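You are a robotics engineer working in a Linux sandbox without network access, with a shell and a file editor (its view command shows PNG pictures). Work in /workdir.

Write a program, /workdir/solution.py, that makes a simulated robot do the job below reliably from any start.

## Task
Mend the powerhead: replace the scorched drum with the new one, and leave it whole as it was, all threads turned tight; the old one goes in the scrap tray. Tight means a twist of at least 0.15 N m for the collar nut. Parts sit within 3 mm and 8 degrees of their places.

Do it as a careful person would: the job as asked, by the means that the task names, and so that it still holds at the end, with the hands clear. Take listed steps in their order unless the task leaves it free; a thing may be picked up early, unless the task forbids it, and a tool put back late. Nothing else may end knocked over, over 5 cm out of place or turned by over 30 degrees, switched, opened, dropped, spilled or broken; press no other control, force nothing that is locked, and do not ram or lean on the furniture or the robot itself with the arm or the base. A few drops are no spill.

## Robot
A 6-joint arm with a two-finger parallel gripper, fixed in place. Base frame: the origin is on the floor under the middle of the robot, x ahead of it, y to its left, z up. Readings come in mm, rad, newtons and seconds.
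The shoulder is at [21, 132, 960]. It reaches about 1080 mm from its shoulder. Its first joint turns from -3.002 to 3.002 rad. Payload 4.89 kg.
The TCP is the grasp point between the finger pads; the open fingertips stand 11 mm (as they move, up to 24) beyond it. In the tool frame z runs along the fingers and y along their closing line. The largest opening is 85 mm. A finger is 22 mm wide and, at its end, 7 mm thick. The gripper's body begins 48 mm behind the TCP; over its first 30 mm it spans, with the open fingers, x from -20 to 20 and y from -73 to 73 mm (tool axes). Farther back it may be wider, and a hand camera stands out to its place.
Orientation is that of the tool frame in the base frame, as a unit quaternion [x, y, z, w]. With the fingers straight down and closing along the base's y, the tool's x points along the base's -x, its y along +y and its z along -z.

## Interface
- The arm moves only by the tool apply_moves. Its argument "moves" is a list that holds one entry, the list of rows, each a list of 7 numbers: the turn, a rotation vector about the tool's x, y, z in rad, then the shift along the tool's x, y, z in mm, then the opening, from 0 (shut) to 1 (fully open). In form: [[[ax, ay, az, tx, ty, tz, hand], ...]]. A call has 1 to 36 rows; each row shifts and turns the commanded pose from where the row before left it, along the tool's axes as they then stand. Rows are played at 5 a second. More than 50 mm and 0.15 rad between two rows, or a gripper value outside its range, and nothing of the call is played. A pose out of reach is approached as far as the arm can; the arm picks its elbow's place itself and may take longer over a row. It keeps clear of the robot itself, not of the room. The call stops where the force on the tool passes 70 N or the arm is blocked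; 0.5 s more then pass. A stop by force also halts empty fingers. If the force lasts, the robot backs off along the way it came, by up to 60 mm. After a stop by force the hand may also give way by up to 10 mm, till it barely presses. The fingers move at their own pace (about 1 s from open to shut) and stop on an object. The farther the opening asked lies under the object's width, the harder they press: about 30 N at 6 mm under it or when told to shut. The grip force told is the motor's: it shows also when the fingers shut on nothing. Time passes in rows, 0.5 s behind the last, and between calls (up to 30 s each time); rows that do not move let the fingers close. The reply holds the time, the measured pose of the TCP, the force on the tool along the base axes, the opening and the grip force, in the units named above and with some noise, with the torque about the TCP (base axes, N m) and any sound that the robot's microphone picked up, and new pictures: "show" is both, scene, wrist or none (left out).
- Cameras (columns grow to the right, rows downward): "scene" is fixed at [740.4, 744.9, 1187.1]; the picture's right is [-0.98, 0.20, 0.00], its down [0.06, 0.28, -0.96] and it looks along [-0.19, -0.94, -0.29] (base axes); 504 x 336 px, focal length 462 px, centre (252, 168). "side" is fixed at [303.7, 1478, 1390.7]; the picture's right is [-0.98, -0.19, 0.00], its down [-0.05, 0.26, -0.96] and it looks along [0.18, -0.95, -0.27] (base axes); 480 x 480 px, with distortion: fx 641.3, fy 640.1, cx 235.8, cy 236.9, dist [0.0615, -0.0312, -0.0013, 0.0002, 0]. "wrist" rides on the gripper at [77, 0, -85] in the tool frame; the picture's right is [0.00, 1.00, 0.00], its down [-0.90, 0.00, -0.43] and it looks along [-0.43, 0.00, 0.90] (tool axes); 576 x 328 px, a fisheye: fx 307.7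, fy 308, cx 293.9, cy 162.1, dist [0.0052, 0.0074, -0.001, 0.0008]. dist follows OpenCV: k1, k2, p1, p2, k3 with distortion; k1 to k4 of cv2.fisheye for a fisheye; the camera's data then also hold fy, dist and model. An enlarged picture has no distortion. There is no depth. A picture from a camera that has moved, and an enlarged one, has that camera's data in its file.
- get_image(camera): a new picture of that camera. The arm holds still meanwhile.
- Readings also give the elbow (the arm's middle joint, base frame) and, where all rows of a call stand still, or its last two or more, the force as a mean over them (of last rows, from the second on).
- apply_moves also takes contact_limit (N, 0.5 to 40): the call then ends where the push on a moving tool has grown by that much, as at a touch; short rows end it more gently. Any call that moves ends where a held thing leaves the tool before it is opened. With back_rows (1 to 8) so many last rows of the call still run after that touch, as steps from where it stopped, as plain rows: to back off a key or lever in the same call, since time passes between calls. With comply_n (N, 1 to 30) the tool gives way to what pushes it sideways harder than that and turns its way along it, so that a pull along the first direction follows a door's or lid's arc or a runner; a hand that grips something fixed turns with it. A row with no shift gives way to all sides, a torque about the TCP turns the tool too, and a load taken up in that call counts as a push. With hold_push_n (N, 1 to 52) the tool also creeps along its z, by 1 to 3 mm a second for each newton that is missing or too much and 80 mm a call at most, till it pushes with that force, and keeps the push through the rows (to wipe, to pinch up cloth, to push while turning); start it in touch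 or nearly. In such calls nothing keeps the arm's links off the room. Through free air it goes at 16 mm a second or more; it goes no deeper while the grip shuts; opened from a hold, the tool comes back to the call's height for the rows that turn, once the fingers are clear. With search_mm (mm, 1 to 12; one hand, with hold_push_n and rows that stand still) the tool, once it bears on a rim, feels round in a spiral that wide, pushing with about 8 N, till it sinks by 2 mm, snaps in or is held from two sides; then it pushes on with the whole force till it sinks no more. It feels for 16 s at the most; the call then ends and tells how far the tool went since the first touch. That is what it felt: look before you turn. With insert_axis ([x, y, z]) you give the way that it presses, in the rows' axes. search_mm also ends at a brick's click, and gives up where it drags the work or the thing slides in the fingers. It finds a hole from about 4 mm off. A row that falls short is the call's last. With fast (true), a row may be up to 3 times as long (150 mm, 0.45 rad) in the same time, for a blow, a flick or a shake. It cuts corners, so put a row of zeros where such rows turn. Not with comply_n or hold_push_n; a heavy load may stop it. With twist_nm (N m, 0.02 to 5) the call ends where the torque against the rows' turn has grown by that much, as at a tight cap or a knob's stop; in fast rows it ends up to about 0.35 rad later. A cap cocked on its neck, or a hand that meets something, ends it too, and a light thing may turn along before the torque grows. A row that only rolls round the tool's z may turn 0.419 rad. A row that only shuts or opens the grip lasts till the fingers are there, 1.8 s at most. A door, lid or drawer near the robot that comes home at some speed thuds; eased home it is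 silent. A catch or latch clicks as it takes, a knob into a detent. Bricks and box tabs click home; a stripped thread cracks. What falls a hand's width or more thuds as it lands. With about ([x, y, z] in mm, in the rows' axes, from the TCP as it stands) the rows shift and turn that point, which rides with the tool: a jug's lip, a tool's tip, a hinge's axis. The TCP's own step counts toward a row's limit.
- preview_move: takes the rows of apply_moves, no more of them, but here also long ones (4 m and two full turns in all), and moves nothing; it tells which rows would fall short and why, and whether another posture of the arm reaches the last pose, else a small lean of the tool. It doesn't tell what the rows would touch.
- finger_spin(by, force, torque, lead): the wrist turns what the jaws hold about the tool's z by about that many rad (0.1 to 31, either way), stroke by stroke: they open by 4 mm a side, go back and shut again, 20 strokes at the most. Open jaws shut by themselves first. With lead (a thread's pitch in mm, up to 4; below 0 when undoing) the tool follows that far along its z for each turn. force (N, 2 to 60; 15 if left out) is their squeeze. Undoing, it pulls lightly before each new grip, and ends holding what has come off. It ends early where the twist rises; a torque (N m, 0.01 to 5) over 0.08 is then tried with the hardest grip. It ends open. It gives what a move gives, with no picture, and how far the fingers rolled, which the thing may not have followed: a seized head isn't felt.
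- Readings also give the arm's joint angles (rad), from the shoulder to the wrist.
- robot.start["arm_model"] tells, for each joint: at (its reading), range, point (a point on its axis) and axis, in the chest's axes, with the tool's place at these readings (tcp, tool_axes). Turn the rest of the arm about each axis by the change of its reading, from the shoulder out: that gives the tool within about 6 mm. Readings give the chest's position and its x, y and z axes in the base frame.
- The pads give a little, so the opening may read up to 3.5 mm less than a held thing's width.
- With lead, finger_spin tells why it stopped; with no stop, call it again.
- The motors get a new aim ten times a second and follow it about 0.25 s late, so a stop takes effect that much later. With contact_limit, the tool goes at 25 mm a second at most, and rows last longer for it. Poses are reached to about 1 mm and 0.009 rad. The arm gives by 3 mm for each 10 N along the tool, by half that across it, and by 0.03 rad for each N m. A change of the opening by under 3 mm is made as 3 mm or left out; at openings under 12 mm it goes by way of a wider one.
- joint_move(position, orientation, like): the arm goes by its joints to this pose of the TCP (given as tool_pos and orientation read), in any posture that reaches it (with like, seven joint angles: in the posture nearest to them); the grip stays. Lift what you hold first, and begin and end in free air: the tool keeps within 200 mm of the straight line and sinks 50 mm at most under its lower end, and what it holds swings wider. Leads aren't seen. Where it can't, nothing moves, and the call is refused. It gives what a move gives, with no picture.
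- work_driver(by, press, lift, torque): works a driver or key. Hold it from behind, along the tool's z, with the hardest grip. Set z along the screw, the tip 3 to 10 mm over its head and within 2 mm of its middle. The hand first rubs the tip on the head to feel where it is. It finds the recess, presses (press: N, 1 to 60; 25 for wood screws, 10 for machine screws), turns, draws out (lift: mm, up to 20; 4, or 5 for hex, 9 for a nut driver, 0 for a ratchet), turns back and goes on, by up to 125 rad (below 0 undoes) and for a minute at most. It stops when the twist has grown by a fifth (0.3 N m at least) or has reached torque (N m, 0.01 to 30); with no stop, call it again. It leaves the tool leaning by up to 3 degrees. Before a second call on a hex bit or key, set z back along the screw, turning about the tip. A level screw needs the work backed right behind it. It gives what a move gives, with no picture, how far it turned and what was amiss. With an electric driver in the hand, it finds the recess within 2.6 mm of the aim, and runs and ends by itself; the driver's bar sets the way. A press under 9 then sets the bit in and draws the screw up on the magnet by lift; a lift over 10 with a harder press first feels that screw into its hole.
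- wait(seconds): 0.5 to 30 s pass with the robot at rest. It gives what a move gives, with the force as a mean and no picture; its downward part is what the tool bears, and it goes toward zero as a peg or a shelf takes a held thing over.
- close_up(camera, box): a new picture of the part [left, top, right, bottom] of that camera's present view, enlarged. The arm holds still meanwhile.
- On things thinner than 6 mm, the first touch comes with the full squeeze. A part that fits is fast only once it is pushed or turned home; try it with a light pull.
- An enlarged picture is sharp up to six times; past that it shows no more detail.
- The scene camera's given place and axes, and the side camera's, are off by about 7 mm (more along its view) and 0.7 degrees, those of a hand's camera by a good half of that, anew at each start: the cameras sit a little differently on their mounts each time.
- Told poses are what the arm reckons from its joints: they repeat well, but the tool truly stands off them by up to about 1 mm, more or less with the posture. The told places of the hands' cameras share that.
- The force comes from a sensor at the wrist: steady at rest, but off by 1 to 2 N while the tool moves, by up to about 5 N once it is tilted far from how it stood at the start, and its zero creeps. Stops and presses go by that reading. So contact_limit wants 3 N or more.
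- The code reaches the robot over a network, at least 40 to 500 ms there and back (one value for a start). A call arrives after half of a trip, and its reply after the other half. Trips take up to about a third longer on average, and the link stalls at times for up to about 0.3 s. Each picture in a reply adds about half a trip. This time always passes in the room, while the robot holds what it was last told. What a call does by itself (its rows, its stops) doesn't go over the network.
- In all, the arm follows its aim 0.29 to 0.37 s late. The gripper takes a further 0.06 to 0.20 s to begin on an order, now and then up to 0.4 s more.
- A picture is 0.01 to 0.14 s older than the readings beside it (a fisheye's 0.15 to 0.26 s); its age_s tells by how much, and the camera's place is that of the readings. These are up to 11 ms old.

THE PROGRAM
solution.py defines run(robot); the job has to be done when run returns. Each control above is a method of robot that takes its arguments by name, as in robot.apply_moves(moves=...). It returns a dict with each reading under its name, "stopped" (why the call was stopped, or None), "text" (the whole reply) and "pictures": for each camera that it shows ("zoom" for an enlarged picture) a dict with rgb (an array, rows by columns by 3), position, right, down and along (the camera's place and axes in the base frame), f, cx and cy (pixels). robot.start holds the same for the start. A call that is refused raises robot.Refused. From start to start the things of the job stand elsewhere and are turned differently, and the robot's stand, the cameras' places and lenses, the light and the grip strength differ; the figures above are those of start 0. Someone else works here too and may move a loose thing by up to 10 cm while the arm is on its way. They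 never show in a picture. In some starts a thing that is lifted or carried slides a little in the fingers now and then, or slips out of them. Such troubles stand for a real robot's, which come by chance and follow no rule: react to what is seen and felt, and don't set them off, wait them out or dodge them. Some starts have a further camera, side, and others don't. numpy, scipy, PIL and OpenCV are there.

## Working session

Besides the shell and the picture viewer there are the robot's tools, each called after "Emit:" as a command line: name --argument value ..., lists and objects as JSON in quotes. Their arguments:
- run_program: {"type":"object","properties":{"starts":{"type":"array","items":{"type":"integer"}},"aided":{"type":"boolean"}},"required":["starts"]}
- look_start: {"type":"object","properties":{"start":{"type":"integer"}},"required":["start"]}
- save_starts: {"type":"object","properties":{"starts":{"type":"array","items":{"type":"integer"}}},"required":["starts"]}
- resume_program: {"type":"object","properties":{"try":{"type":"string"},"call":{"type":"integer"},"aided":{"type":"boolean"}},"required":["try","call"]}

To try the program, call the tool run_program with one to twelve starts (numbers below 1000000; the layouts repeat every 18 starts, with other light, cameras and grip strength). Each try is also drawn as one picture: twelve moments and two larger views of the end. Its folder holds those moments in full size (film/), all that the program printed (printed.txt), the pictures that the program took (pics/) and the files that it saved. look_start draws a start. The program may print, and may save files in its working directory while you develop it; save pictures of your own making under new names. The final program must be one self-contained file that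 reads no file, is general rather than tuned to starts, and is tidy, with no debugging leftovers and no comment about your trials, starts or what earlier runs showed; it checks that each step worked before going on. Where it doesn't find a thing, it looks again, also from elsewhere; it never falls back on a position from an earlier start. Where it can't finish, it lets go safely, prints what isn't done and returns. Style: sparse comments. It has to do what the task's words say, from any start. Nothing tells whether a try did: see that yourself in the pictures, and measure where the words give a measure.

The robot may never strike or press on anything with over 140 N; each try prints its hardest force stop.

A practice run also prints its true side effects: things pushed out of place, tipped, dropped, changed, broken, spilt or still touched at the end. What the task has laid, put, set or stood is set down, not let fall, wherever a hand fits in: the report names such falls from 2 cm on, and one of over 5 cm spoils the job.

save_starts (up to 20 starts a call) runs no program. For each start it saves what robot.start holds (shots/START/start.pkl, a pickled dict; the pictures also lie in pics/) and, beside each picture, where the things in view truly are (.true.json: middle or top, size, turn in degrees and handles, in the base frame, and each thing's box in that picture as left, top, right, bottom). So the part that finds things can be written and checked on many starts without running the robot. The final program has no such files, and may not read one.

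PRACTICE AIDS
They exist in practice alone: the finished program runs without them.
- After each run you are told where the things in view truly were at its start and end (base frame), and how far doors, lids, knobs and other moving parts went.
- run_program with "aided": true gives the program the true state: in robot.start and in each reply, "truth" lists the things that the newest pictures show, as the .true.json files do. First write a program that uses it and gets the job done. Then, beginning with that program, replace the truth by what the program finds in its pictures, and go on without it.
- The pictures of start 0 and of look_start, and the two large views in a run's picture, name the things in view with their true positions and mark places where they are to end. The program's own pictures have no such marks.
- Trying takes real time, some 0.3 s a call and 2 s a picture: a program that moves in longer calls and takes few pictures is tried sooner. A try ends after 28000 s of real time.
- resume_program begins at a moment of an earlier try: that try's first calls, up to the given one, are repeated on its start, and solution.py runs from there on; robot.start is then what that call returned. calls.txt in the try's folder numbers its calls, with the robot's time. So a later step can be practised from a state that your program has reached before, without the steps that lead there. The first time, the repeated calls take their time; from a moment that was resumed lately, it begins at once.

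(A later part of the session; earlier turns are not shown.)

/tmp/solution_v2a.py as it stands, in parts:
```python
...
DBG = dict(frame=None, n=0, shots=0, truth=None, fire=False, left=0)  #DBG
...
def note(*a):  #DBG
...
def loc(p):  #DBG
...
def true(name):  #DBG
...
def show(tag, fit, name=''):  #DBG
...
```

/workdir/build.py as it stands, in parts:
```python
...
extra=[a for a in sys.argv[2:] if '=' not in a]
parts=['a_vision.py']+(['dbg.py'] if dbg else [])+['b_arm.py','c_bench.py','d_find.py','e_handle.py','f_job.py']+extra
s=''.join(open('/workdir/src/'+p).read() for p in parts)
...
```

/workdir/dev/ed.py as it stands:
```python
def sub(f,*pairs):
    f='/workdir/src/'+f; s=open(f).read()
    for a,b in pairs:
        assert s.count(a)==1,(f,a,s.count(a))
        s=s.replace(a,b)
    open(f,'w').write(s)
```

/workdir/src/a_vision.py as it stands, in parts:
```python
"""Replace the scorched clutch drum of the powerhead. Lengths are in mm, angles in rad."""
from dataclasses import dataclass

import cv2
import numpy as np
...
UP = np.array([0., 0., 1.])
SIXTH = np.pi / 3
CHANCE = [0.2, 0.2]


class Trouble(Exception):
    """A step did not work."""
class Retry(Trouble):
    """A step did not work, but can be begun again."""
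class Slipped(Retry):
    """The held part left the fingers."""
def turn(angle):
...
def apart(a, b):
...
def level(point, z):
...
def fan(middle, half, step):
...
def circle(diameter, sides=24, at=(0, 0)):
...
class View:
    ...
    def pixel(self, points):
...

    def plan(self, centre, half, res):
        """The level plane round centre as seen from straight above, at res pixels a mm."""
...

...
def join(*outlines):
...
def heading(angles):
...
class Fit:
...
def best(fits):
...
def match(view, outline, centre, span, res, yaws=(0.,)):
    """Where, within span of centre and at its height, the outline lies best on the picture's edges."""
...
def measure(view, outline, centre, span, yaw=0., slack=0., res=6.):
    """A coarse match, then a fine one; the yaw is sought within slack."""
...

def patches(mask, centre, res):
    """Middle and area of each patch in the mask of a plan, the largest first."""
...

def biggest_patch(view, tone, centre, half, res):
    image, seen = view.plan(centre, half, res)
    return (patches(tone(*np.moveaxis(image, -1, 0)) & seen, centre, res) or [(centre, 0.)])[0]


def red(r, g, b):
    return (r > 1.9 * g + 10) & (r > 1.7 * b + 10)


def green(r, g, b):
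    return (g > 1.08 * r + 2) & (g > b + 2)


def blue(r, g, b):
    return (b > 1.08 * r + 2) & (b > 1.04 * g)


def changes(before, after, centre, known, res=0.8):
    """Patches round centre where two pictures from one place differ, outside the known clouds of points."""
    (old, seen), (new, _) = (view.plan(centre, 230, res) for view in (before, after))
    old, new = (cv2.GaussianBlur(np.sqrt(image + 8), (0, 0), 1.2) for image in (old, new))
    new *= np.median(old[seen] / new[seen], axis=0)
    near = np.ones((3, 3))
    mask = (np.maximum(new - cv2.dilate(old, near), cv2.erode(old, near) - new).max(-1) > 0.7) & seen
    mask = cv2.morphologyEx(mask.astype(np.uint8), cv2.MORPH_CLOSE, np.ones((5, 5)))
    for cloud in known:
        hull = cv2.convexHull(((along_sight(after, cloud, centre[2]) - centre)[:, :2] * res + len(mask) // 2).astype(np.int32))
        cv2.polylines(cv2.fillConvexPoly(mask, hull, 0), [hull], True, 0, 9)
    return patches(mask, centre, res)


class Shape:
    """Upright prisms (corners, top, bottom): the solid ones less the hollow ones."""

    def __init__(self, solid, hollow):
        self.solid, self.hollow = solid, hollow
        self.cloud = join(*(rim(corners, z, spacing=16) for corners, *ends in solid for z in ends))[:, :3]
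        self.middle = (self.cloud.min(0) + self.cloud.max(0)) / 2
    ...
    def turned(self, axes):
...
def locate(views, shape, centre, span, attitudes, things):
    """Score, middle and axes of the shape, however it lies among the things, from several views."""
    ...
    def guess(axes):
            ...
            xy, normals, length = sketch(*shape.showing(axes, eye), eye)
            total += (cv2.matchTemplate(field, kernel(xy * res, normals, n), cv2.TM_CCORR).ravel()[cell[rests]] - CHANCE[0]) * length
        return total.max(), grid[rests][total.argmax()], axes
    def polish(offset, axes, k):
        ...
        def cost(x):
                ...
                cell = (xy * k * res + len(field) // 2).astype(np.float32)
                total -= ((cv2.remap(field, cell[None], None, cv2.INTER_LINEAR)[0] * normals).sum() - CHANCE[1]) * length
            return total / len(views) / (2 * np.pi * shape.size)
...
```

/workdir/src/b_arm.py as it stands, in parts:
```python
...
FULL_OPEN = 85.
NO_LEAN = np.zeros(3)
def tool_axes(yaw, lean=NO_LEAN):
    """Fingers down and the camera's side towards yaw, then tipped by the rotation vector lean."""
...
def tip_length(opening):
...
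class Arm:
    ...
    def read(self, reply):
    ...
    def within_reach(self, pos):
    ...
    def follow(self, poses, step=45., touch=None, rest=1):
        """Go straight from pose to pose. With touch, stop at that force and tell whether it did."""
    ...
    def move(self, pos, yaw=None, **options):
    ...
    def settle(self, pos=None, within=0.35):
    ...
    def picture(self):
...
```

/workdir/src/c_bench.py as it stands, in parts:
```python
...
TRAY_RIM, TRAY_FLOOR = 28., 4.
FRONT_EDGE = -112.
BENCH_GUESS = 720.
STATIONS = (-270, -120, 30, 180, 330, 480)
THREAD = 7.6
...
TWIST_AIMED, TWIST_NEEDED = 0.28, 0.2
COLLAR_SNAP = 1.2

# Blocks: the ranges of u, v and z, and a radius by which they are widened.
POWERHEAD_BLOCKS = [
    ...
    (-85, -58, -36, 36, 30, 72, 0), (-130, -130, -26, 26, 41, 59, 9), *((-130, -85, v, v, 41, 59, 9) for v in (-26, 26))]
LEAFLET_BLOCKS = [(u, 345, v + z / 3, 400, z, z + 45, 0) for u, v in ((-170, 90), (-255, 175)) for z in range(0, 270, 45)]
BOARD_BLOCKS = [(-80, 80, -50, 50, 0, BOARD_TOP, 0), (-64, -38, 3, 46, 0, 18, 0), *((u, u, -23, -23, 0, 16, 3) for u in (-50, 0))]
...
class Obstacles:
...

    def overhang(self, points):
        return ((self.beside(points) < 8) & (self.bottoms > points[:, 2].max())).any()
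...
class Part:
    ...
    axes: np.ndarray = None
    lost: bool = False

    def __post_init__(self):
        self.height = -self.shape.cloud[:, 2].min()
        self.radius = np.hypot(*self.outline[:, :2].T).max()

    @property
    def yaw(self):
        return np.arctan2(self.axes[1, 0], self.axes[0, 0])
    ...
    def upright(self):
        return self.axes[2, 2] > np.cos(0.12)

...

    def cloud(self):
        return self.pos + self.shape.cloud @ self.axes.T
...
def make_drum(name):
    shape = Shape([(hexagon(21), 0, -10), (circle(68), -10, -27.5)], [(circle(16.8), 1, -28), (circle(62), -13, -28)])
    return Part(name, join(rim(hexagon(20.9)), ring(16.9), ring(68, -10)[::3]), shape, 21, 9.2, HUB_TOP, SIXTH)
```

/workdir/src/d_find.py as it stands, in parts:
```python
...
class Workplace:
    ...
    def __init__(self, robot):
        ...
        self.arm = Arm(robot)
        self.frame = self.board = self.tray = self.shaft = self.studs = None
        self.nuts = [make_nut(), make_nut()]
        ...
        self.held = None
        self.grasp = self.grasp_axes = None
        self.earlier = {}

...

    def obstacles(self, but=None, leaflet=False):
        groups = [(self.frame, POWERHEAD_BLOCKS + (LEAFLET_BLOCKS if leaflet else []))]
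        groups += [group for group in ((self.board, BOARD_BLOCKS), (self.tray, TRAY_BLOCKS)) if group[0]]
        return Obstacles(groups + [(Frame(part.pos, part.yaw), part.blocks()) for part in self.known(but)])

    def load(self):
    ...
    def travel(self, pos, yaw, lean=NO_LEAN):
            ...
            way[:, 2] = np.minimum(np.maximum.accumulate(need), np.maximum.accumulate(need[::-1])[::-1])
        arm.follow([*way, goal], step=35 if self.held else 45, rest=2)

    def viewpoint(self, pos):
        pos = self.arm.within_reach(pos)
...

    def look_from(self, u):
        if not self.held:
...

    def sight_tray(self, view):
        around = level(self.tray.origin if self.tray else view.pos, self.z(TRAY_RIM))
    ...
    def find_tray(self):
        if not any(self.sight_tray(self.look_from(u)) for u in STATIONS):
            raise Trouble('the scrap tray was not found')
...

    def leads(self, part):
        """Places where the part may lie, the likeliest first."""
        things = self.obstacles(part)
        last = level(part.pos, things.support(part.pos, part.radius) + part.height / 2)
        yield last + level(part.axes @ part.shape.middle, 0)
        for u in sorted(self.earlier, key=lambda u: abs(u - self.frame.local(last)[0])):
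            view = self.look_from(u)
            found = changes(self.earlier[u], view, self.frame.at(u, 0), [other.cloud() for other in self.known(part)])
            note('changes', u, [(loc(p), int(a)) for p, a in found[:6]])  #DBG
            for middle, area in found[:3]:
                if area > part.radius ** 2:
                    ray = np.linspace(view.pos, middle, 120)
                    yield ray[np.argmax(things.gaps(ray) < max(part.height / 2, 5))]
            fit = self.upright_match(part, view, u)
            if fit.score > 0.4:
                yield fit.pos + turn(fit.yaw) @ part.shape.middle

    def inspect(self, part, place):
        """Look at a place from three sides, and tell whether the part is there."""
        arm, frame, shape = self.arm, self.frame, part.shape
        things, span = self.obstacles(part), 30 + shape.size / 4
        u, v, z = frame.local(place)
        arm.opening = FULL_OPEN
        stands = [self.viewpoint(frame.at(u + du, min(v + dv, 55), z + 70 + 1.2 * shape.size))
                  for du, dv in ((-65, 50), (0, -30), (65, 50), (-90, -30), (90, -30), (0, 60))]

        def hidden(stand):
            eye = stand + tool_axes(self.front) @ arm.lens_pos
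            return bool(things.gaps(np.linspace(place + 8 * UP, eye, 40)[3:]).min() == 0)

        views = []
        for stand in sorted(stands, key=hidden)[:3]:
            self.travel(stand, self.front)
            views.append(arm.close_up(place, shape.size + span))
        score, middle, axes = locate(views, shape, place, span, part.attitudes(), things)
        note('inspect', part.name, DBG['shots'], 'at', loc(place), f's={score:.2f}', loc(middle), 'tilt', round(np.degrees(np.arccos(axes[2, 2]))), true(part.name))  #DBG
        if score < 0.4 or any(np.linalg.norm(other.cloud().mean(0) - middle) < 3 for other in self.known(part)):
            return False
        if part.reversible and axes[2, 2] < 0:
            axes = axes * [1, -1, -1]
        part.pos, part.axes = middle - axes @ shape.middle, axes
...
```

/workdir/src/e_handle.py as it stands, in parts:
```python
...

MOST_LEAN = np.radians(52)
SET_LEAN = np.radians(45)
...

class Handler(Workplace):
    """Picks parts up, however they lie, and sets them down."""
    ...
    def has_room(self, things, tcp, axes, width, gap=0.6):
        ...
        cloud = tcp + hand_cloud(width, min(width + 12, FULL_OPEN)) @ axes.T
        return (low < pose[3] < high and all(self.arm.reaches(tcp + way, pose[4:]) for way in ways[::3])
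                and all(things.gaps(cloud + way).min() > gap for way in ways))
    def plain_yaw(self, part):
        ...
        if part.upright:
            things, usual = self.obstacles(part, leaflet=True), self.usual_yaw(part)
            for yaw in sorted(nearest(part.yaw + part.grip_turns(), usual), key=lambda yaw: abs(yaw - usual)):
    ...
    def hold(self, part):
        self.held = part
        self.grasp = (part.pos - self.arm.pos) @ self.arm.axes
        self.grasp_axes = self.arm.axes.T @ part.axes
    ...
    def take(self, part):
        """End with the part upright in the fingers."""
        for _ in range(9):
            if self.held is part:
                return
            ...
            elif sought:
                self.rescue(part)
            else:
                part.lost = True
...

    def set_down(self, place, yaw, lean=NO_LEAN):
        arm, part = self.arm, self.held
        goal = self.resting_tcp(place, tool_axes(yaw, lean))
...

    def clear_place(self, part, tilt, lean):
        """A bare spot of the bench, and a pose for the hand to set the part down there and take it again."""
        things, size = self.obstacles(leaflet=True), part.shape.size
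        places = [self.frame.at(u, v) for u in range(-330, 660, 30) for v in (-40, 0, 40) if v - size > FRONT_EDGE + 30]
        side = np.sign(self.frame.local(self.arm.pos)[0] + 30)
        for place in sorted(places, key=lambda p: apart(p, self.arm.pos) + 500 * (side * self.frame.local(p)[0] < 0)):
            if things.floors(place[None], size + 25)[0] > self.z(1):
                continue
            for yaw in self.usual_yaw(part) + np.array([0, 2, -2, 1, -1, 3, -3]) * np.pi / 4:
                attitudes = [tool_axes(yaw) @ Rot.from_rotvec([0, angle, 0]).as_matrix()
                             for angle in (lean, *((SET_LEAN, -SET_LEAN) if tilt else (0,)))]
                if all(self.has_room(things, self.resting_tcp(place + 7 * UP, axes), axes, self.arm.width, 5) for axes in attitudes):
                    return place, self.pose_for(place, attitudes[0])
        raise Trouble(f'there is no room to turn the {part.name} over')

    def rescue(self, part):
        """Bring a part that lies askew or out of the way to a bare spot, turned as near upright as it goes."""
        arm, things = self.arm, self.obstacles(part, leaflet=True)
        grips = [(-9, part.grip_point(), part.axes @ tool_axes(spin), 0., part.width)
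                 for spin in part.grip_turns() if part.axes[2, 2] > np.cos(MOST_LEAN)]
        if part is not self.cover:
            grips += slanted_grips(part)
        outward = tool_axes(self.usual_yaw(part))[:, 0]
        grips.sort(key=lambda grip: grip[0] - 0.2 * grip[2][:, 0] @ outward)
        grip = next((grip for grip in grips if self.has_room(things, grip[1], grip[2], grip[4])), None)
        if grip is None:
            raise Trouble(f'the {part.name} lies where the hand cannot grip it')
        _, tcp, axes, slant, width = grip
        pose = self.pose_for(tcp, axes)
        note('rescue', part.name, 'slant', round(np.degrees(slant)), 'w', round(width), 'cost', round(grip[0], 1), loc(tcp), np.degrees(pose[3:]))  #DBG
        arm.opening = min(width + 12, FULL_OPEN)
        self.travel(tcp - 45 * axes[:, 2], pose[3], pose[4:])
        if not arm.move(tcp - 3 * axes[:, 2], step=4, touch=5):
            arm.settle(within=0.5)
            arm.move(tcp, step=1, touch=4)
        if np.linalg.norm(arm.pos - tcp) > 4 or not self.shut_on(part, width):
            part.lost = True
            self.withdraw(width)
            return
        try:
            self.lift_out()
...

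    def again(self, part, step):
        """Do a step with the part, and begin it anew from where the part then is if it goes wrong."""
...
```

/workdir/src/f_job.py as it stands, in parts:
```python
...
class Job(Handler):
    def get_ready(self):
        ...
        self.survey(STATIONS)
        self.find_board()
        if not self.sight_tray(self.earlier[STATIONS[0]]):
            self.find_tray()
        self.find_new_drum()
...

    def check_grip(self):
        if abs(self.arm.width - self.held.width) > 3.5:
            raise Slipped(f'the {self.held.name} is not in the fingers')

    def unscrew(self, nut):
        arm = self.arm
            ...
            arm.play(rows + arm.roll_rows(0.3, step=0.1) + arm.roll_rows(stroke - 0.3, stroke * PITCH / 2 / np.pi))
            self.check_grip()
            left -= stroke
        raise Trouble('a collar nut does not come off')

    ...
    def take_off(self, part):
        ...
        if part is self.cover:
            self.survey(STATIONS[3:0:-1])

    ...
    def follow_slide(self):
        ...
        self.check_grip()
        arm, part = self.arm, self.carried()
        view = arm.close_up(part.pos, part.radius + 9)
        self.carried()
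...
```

View /tmp/m.png

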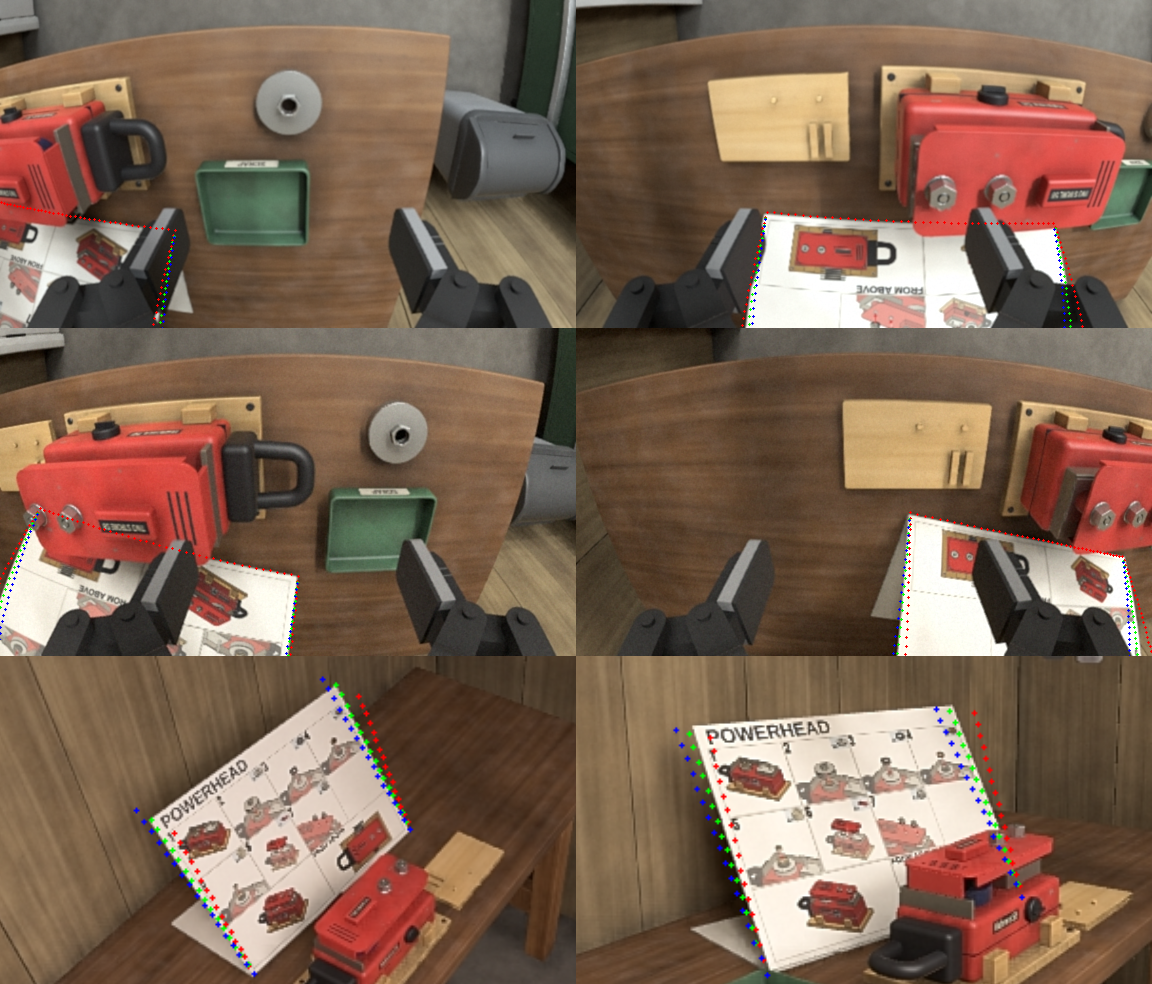

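```bash
cd /workdir && python3 - <<'E'
import sys; sys.path.insert(0,'dev')
from ed import sub
def cut(f,a,b,new):
    f='/workdir/src/'+f; s=open(f).read(); i=s.index(a); j=s.index(b,i) if b else len(s)
    open(f,'w').write(s[:i]+new+s[j:])
open('dev/ed.py','a').write('''def cut(f,a,b,new):
    f='/workdir/src/'+f; s=open(f).read(); i=s.index(a); j=s.index(b,i) if b else len(s)
    open(f,'w').write(s[:i]+new+s[j:])
''')
cut('a_vision.py','def patches(','class Shape:','''def biggest_patch(view, tone, centre, half, res):
    """Middle and area of the largest patch of a colour on the level plane round centre."""
    image, seen = view.plan(centre, half, res)
    mask = cv2.morphologyEx((tone(*np.moveaxis(image, -1, 0)) & seen).astype(np.uint8), cv2.MORPH_OPEN, np.ones((3, 3)))
    count, _, stats, middles = cv2.connectedComponentsWithStats(mask)
    if count == 1:
        return centre, 0.
    k = 1 + stats[1:, cv2.CC_STAT_AREA].argmax()
    return centre + np.append((middles[k] - len(mask) // 2) / res, 0), stats[k, cv2.CC_STAT_AREA] / res ** 2


def red(r, g, b):
    return (r > 1.9 * g + 10) & (r > 1.7 * b + 10)


def green(r, g, b):
    return (g > 1.08 * r + 2) & (g > b + 2)


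def changes(earlier, view, centre, radius, res=0.8):
    """Spots of about that radius round centre where the view differs from all earlier ones from its place."""
    def soft(of):
        return cv2.GaussianBlur(np.sqrt(of.plan(centre, 230, res)[0] + 8), (0, 0), 1.2)

    new, seen, near = soft(view), view.plan(centre, 230, res)[1], np.ones((3, 3))
    mask = seen.copy()
    for old in map(soft, earlier):
        old *= np.median(new[seen] / old[seen], axis=0)
        mask &= np.maximum(new - cv2.dilate(old, near), cv2.erode(old, near) - new).max(-1) > 0.7
    share = cv2.GaussianBlur(mask.astype(np.float32), (0, 0), 0.6 * radius * res)
    while share.max() > 0.2:
        peak = cv2.minMaxLoc(share)[3]
        cv2.circle(share, peak, int((radius + 20) * res), 0, -1)
        yield centre + np.append((np.array(peak) - len(mask) // 2) / res, 0)


''')
sub('a_vision.py',
("CHANCE = [0.2, 0.2]\n",""),("CHANCE[0]","CHANCE"),("CHANCE[1]","CHANCE"),
("SIXTH = np.pi / 3\n","SIXTH = np.pi / 3\nCHANCE = 0.2  # how well an edge matches clutter\n"),
("""    def plan(self, centre, half, res):""","""    def colours(self, points):
        rgb = self.pic['rgb']
        x, y = np.moveaxis(np.clip(self.pixel(points), 0, np.array(rgb.shape[1::-1]) - 1).astype(int), -1, 0)
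        return rgb[y, x].astype(float)

    def plan(self, centre, half, res):"""))
sub('c_bench.py',
("STATIONS = (-270, -120, 30, 180, 330, 480)","STATIONS = [*((u, -40, 240) for u in (-270, -120, 30, 180, 330, 480)), (120, 120, 300), (-20, 120, 300)]"),
("LEAFLET_BLOCKS = [(u, 345, v + z / 3, 400, z, z + 45, 0) for u, v in ((-170, 90), (-255, 175)) for z in range(0, 270, 45)]",
 "LEAFLET_BLOCKS = [(-215, 215, LEAFLET_SLOPE * z - 3, 170, 0, z + 18, 0) for z in range(0, 270, 18)]"),
("FRONT_EDGE = -112.\n","LEAFLET_SLOPE = 0.54\nFRONT_EDGE = -112.\n"),
("""    lost: bool = False

""","""    lost: bool = False
    wall: float = 0.        # radius of a wall that can be gripped from the open side

"""),
("""        self.radius = np.hypot(*self.outline[:, :2].T).max()
""","""        self.radius = np.hypot(*self.outline[:, :2].T).max()
        corners, top, bottom = self.shape.solid[-1]
        self.girth, self.band = 2 * np.hypot(*corners[0]), np.linspace(top, bottom, 12)
"""),
("return self.axes[2, 2] > np.cos(0.12)","return self.axes[2, 2] > np.cos(0.03)"),
("""    def cloud(self):""","""    def middle(self):
        return self.pos + self.axes @ self.shape.middle

    def cloud(self):"""),
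("shape, 21, 9.2, HUB_TOP, SIXTH)","shape, 21, 9.2, HUB_TOP, SIXTH, wall=32.5)"),
("""    def overhang(self, points):""","""    def flat(self, place, radius):
        return self.floors(place[None], radius)[0] == self.floors(place[None], -radius / 2)[0]

    def overhang(self, points):"""))
sub('d_find.py',
("self.frame = self.board = self.tray = self.shaft = self.studs = None","self.frame = self.board = self.tray = self.leaflet = self.shaft = self.studs = None"),
("""        self.grasp = self.grasp_axes = None
        self.earlier = {}""","""        self.grasp = self.grasp_axes = self.grasp_width = None
        self.earlier = {station: [] for station in STATIONS}"""),
("""    def obstacles(self, but=None, leaflet=False):
        groups = [(self.frame, POWERHEAD_BLOCKS + (LEAFLET_BLOCKS if leaflet else []))]
        groups += [group for group in ((self.board, BOARD_BLOCKS), (self.tray, TRAY_BLOCKS)) if group[0]]
        return Obstacles(groups + [(Frame(part.pos, part.yaw), part.blocks()) for part in self.known(but)])
""","""    def obstacles(self, but=None):
        groups = [(self.frame, POWERHEAD_BLOCKS), (self.board, BOARD_BLOCKS), (self.tray, TRAY_BLOCKS), (self.leaflet, LEAFLET_BLOCKS)]
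        groups += [(Frame(part.pos, part.yaw), part.blocks()) for part in self.known(but)]
        return Obstacles([group for group in groups if group[0]])

    def check_grip(self):
        if self.held and abs(self.arm.width - self.grasp_width) > 4.5:
            raise Slipped(f'the {self.held.name} is not in the fingers')
"""),
("""        arm.follow([*way, goal], step=35 if self.held else 45, rest=2)
""","""        arm.follow([*way, goal], step=35 if self.held else 45, rest=2)
        self.check_grip()
"""))
cut('d_find.py','    def look_from(self, u):','    def sight_tray(','''    def look_from(self, station):
        if not self.held:
            self.arm.opening = FULL_OPEN
        self.travel(self.arm.within_reach(self.frame.at(*station)), self.front)
        return self.arm.picture()

    def survey(self, stations):
        """Keep pictures of the bench, to tell later where something has come to lie."""
        for station in stations:
            self.earlier[station].append(self.look_from(station))

    def find_board(self):
        fit = best(measure(self.earlier[station][0], BOARD, self.frame.at(290, 0, BOARD_TOP), 110, self.frame.yaw, 0.6, 2)
                   for station in STATIONS[3:5])
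        show('board', fit)  #DBG
        if fit.score > 0.4:
            self.board = Frame(level(fit.pos, self.z(0)), fit.yaw)

    def find_leaflet(self):
        """Seek the pose in which the margin of its panel is whitest against what lies round it."""
        def border(out):
            return np.array([(u, -1.5 * out, 0) for u in range(-195, 196, 30)]
                            + [(side * (210 + out), LEAFLET_SLOPE * z, z) for side in (-1, 1) for z in range(10, 100, 15)])

        places = np.array([self.frame.at(u, v) for u in range(-120, 220, 7) for v in range(70, 250, 6)])
        fits = []
        for yaw in fan(self.frame.yaw, 0.45, 0.03):
            contrast = 0
            for station in STATIONS[:5]:
                inner, outer = (self.earlier[station][0].colours(places[:, None] + border(out) @ turn(yaw).T).min(-1) for out in (-5, 5))
                contrast += (inner - outer > 70).mean(1) / 5
            fits.append(Fit(places[contrast.argmax()], yaw, contrast.max()))
        fit = best(fits)
        show('leaflet', fit, 'clutch leaflet')  #DBG
        if fit.score > 0.2:
            self.leaflet = Frame(fit.pos, fit.yaw)

    def upright_match(self, part, view, station):
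        return match(view, part.outline, self.frame.at(station[0], 0, part.height), 110, 1.5, fan(0, part.period / 2, 0.12))

    def find_new_drum(self):
        drum = self.new_drum
        fit = best(self.upright_match(drum, self.earlier[station][0], station) for station in STATIONS[:6])
        show('new drum', fit)  #DBG
        drum.put(fit.pos, fit.yaw)
        drum.lost = fit.score < 0.35

''')
sub('d_find.py',("self.sight_tray(self.look_from(u)) for u in STATIONS","self.sight_tray(self.look_from(station)) for station in STATIONS"))
cut('d_find.py','    def leads(self, part):',None,'''    def leads(self, part):
        """Places where the part may lie, the likeliest first."""
        things, middle = self.obstacles(part), part.middle()
        last = level(middle, min(middle[2], things.support(middle, part.radius) + part.shape.size / 2))
        yield last
        for station in sorted(STATIONS, key=lambda station: apart(self.frame.at(*station), last)):
            view = self.look_from(station)
            spots = list(changes(self.earlier[station], view, self.frame.at(station[0], station[1] + 40), part.radius))
            note('changes', station, [loc(p)[:2].round().tolist() for p in spots])  #DBG
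            rays = [np.linspace(view.pos, spot, 150) for spot in spots]
            hits = [ray[np.argmax(things.gaps(ray) < gap)] for ray in rays for gap in (part.shape.size / 2, 1)]
            yield from sorted(hits, key=lambda hit: apart(hit, last))
            fit = self.upright_match(part, view, station)
            if fit.score > 0.4:
                yield fit.pos + turn(fit.yaw) @ part.shape.middle

    def views_of(self, place, size, things):
        """Close views from three sides from which little hides the place."""
        arm = self.arm
        u, v, z = self.frame.local(place)
        arm.opening = FULL_OPEN
        stands = [self.viewpoint(self.frame.at(u + du, v + dv, z + 40 + size))
                  for du, dv in ((-65, 50), (0, -30), (65, 50), (-75, 85), (75, 85), (0, 20), (0, 90))]

        def hidden(stand):
            eye = stand + tool_axes(self.front) @ arm.lens_pos
            return sum(things.gaps(np.linspace(place + 8 * UP + aside, eye, 40)[3:]).min() == 0
                       for aside in 0.3 * size * heading(fan(0, 2.5, 1.25)))

        views = []
        for stand in sorted(stands, key=hidden)[:3]:
            self.travel(stand, self.front)
            views.append(arm.close_up(place, size))
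        return views

    def is_twin(self, part, middle, axes, views):
        """Whether what was found is the other nut or the other drum."""
        if any(other.height == part.height and apart(other.middle(), middle) < part.radius for other in self.known(part)):
            return True
        if part not in (self.old_drum, self.new_drum):
            return False
        inside = middle + join(*(k * part.shape.turned(axes) for k in (0.5, 0.7, 0.85)))
        _, g, b = sum(view.colours(inside).sum(0) for view in views)
        note('blue', round(b / g, 2))  #DBG
        return (b > SCORCHED_BLUE * g) != (part is self.old_drum)

    def inspect(self, part, place):
        """Tell whether the part lies at about that place, and note how."""
        things, shape = self.obstacles(part), part.shape
        span = 30 + shape.size / 4
        views = self.views_of(place, shape.size + span, things)
        score, middle, axes = locate(views, shape, place, span, part.attitudes(), things)
        note('inspect', part.name, DBG['shots'], 'at', loc(place), f's={score:.2f}', loc(middle), 'tilt', round(np.degrees(np.arccos(axes[2, 2]))), true(part.name))  #DBG
        if score < 0.45 or self.is_twin(part, middle, axes, views):
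            return False
        if part.reversible and axes[2, 2] < 0:
            axes = axes * [1, -1, -1]
        part.pos, part.axes = middle - axes @ shape.middle, axes
        resting = things.support(middle, part.radius) + part.height
        if axes[2, 2] > np.cos(0.25 if things.flat(middle, part.radius) else 0.03 + 0.9 / shape.size):
            part.put(level(part.pos, resting) if abs(part.pos[2] - resting) < 2.5 else part.pos, part.yaw)
        return True

    def search(self, part):
        tried = []
        for place in self.leads(part):
            if all(np.linalg.norm(place - other) > 18 for other in tried):
                if self.inspect(part, place):
                    part.lost = False
                    return
                tried.append(place)
        raise Trouble(f'the {part.name} was not found')

''')
sub('c_bench.py',("COLLAR_SNAP = 1.2\n","COLLAR_SNAP = 1.2\nSCORCHED_BLUE = 1.12\n"))

cut('e_handle.py','MOST_LEAN =','class Handler(','''MOST_LEAN = np.radians(61)
SET_LEAN = np.radians(45)


@dataclass
class Grip:
    cost: float
    tcp: np.ndarray
    axes: np.ndarray
    width: float
    slant: float = 0.  # of the fingers to the part's axis, about their closing line


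def slanted(axes, angle):
    return axes @ Rot.from_rotvec([0, angle, 0]).as_matrix()


def righting(part, slant):
    """The tilt with which a part can be set down from a grip at that slant, and the hand's lean then."""
    topples = np.arctan2(part.girth, part.height) - 0.05 * part.height ** 0.5
    tilt = 0. if abs(slant) < SET_LEAN + topples else np.pi / 2 if abs(slant) < SET_LEAN + 1.6 else np.pi
    return tilt, np.clip(slant - np.copysign(tilt, slant), -SET_LEAN, SET_LEAN)


def square_grips(part):
    for spin in part.grip_turns():
        for up in (0, 0.4 * part.depth):
            yield Grip(up / part.depth - 9, part.grip_point() + up * part.axes[:, 2], part.axes @ tool_axes(spin), part.width)


def round_grips(part):
    """Grips across the widest step of a round part, or on its wall, at any slant."""
    tip, band = tip_length(part.girth), part.pos + part.band[:, None] * part.axes[:, 2]
    uphill = np.arctan2(part.axes[2, 1], part.axes[2, 0])
    for spin, slant in product(fan(uphill, np.pi, SIXTH / 4)[1:], fan(0, np.pi, np.pi / 12)[1:]):
        axes = slanted(part.axes @ tool_axes(spin), slant)
        if -axes[2, 2] < np.cos(MOST_LEAN):
            continue
        tilt, later = righting(part, slant)
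        cost = 6 * tilt + np.arccos(min(-axes[2, 2], 1)) + 2 * abs(slant - later) * (tilt == 0) + abs(later) + 3 * abs(axes[2, 1])
        for past, aside in product((10, 7, 4, 2, 0, -2), (0, -4, 4, -8, 8)):
            tcp = band.mean(0) + axes @ [aside, 0, past - tip]
            x, _, z = ((band - tcp) @ axes).T
            covered = ((abs(x) < 10) & (z < tip - 1)).mean() * np.ptp(part.band)
            if covered >= min(3, np.ptp(part.band)):
                yield Grip(cost - 0.3 * min(covered, 9) + 0.05 * abs(aside), tcp, axes, part.girth, slant)
        if part.wall and abs(slant) > 2.8:
            for side in (-1, 1):
                yield Grip(cost - 4, band.mean(0) + axes @ [0, side * part.wall, 1 - tip_length(5)], axes, 5., slant)


''')
sub('a_vision.py',("from dataclasses import dataclass\n","from dataclasses import dataclass\nfrom itertools import product\n"))
sub('e_handle.py',
("""        return (low < pose[3] < high and all(""","""        spare = np.linalg.norm(pose[4:])
        return (low + spare < pose[3] < high - spare and all("""),
("self.obstacles(part, leaflet=True), self.usual_yaw(part)","self.obstacles(part), self.usual_yaw(part)"),
("""        self.held = part
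        self.grasp =""","""        self.held, self.grasp_width = part, self.arm.width
        self.grasp ="""),
("""        for _ in range(9):
            if self.held is part:""","""        failed = []
        for _ in range(12):
            if self.held is part:"""),
("""                self.rescue(part)
""","""                self.rescue(part, failed)
"""),
("""    def set_down(self, place, yaw, lean=NO_LEAN):
        arm, part""","""    def touch_down(self, place, yaw, lean=NO_LEAN):
        arm, part = self.arm, self.held
        goal = self.resting_tcp(place, tool_axes(yaw, lean))
        self.travel(goal + UP * (20 if part is self.cover else 12), yaw, lean)
        if not any(arm.move(goal - UP * depth, step=2.5, touch=4) for depth in (5, 16)):
            raise Retry(f'there is nothing under the {part.name}')
        note('set down', part.name, 'off by', round(arm.pos[2] - goal[2], 1))  #DBG
        self.carried()

    def let_go(self, place):
        part = self.held
        if part.axes[2, 2] > 0.9:
            part.put(level(part.pos, place[2] + part.height), part.yaw)
        else:
            part.lost = True
        self.withdraw(self.arm.width)

    def set_down(self, place, yaw, lean=NO_LEAN):
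        self.touch_down(place, yaw, lean)
        self.let_go(place)

    def OLD(self):
        arm, part"""))
cut('e_handle.py','    def OLD(self):','    def again(self','''    def clear_place(self, part, tilt, lean):
        """A bare spot, and a pose for the hand in which it can set the part down there, with room to take it again."""
        arm, things, size = self.arm, self.obstacles(), part.shape.size
        places = [self.frame.at(u, v) for u in range(-320, 600, 20) for v in range(-60, 61, 20) if v - size > FRONT_EDGE + 30]
        side = np.sign(self.frame.local(arm.pos)[0] + 30)
        for place in sorted(places, key=lambda p: apart(p, arm.pos) + 500 * (side * self.frame.local(p)[0] < 0)):
            place[2] = things.support(place, size)
            if place[2] > self.z(BOARD_TOP + 1) or not things.flat(place, size + 12):
                continue
            for yaw in self.usual_yaw(part) + np.array([0, 2, -2, 1, -1, 3, -3]) * np.pi / 4:
                axes = slanted(tool_axes(yaw), lean)
                later = [slanted(tool_axes(yaw), angle) for angle in ((SET_LEAN, -SET_LEAN) if tilt else (0,))]
                width = part.girth if tilt else part.width
                if (self.has_room(things, self.resting_tcp(place + 5 * UP, axes), axes, arm.width, 3)
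                        and all(self.has_room(things, place + 13 * UP - tip_length(width) * a[:, 2], a, width, 3) for a in later)):
                    return place, self.pose_for(place, axes)
        raise Trouble(f'there is no room to turn the {part.name} over')

    def turn_up(self, slant):
        """Set the held part down as near upright as the grip allows. On its edge, grip it from the other side and go on."""
        arm, part = self.arm, self.held
        tilt, lean = righting(part, slant)
        place, pose = self.clear_place(part, tilt, lean)
        note('turn up', round(np.degrees(tilt)), round(np.degrees(lean)), loc(place), np.degrees(pose[3:]))  #DBG
        self.touch_down(place, pose[3], pose[4:])
        if tilt == np.pi / 2:
            axis = part.axes[:, 2]
            mirrored = arm.pos - 2 * axis * (axis @ (arm.pos - part.pos) - part.band.mean())
            self.held = None
            arm.fingers(part.girth + 6)
            arm.follow([np.array([*mirrored, pose[3], *-pose[4:]])], rest=2)
            if not self.shut_on(part, part.girth):
                raise Retry(f'the {part.name} has toppled')
            self.lift_out()
            self.touch_down(place, pose[3], pose[4:])
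        self.let_go(place)

    def rescue(self, part, failed):
        """Bring a part that lies askew or out of the way to a bare spot."""
        arm, things = self.arm, self.obstacles(part)
        outward = tool_axes(self.usual_yaw(part))[:, 0]
        grips = [grip for grip in (*square_grips(part), *(() if part is self.cover else round_grips(part)))
                 if -grip.axes[2, 2] > np.cos(MOST_LEAN)
                 and not any(np.linalg.norm(grip.tcp - g.tcp) < 12 and np.abs(grip.axes - g.axes).max() < 0.3 for g in failed)]
        grips.sort(key=lambda grip: grip.cost - 0.2 * grip.axes[:, 0] @ outward)
        grip = next((grip for grip in grips if self.has_room(things, grip.tcp, grip.axes, grip.width)), None)
        part.lost = True
        if grip is None:
            note('no grip', part.name, len(grips))  #DBG
            return
        pose, fingers = self.pose_for(grip.tcp, grip.axes), grip.axes[:, 2]
        note('rescue', part.name, 'slant', round(np.degrees(grip.slant)), 'w', round(grip.width), 'cost', round(grip.cost, 1), loc(grip.tcp), np.degrees(pose[3:]))  #DBG
        arm.opening = min(grip.width + 12, FULL_OPEN)
        self.travel(grip.tcp - 45 * fingers, pose[3], pose[4:], past=part)
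        if not arm.move(grip.tcp - 3 * fingers, step=4, touch=5):
            arm.settle(within=0.5)
            arm.move(grip.tcp, step=1, touch=4)
        try:
            if np.linalg.norm(arm.pos - grip.tcp) > 4 or not self.shut_on(part, grip.width):
                raise Retry(f'the {part.name} was missed')
            part.lost = False
            self.lift_out()
            self.turn_up(grip.slant)
        except Retry as trouble:
            note('RESCUE FAILED', trouble, arm.width)  #DBG
            failed.append(grip)
            if self.held:
                self.carried()
            part.lost = True
            self.withdraw(grip.width)

''')
sub('f_job.py',
("""        self.find_board()
        if not self.sight_tray(self.earlier[STATIONS[0]]):""","""        self.find_board()
        self.find_leaflet()
        if not self.sight_tray(self.earlier[STATIONS[0]][0]):"""),
("""    def check_grip(self):
        if abs(self.arm.width - self.held.width) > 3.5:
            raise Slipped(f'the {self.held.name} is not in the fingers')

""",""),
("self.survey(STATIONS[3:0:-1])","self.survey(STATIONS[5:0:-1] + STATIONS[:5:-1])"),
("        self.check_grip()\n        arm, part = self.arm, self.carried()\n        view","        arm, part = self.arm, self.carried()\n        view"))
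E
grep -n "past=part" src/*.py
```

```text
src/e_handle.py:253:        self.travel(grip.tcp - 45 * fingers, pose[3], pose[4:], past=part)
```

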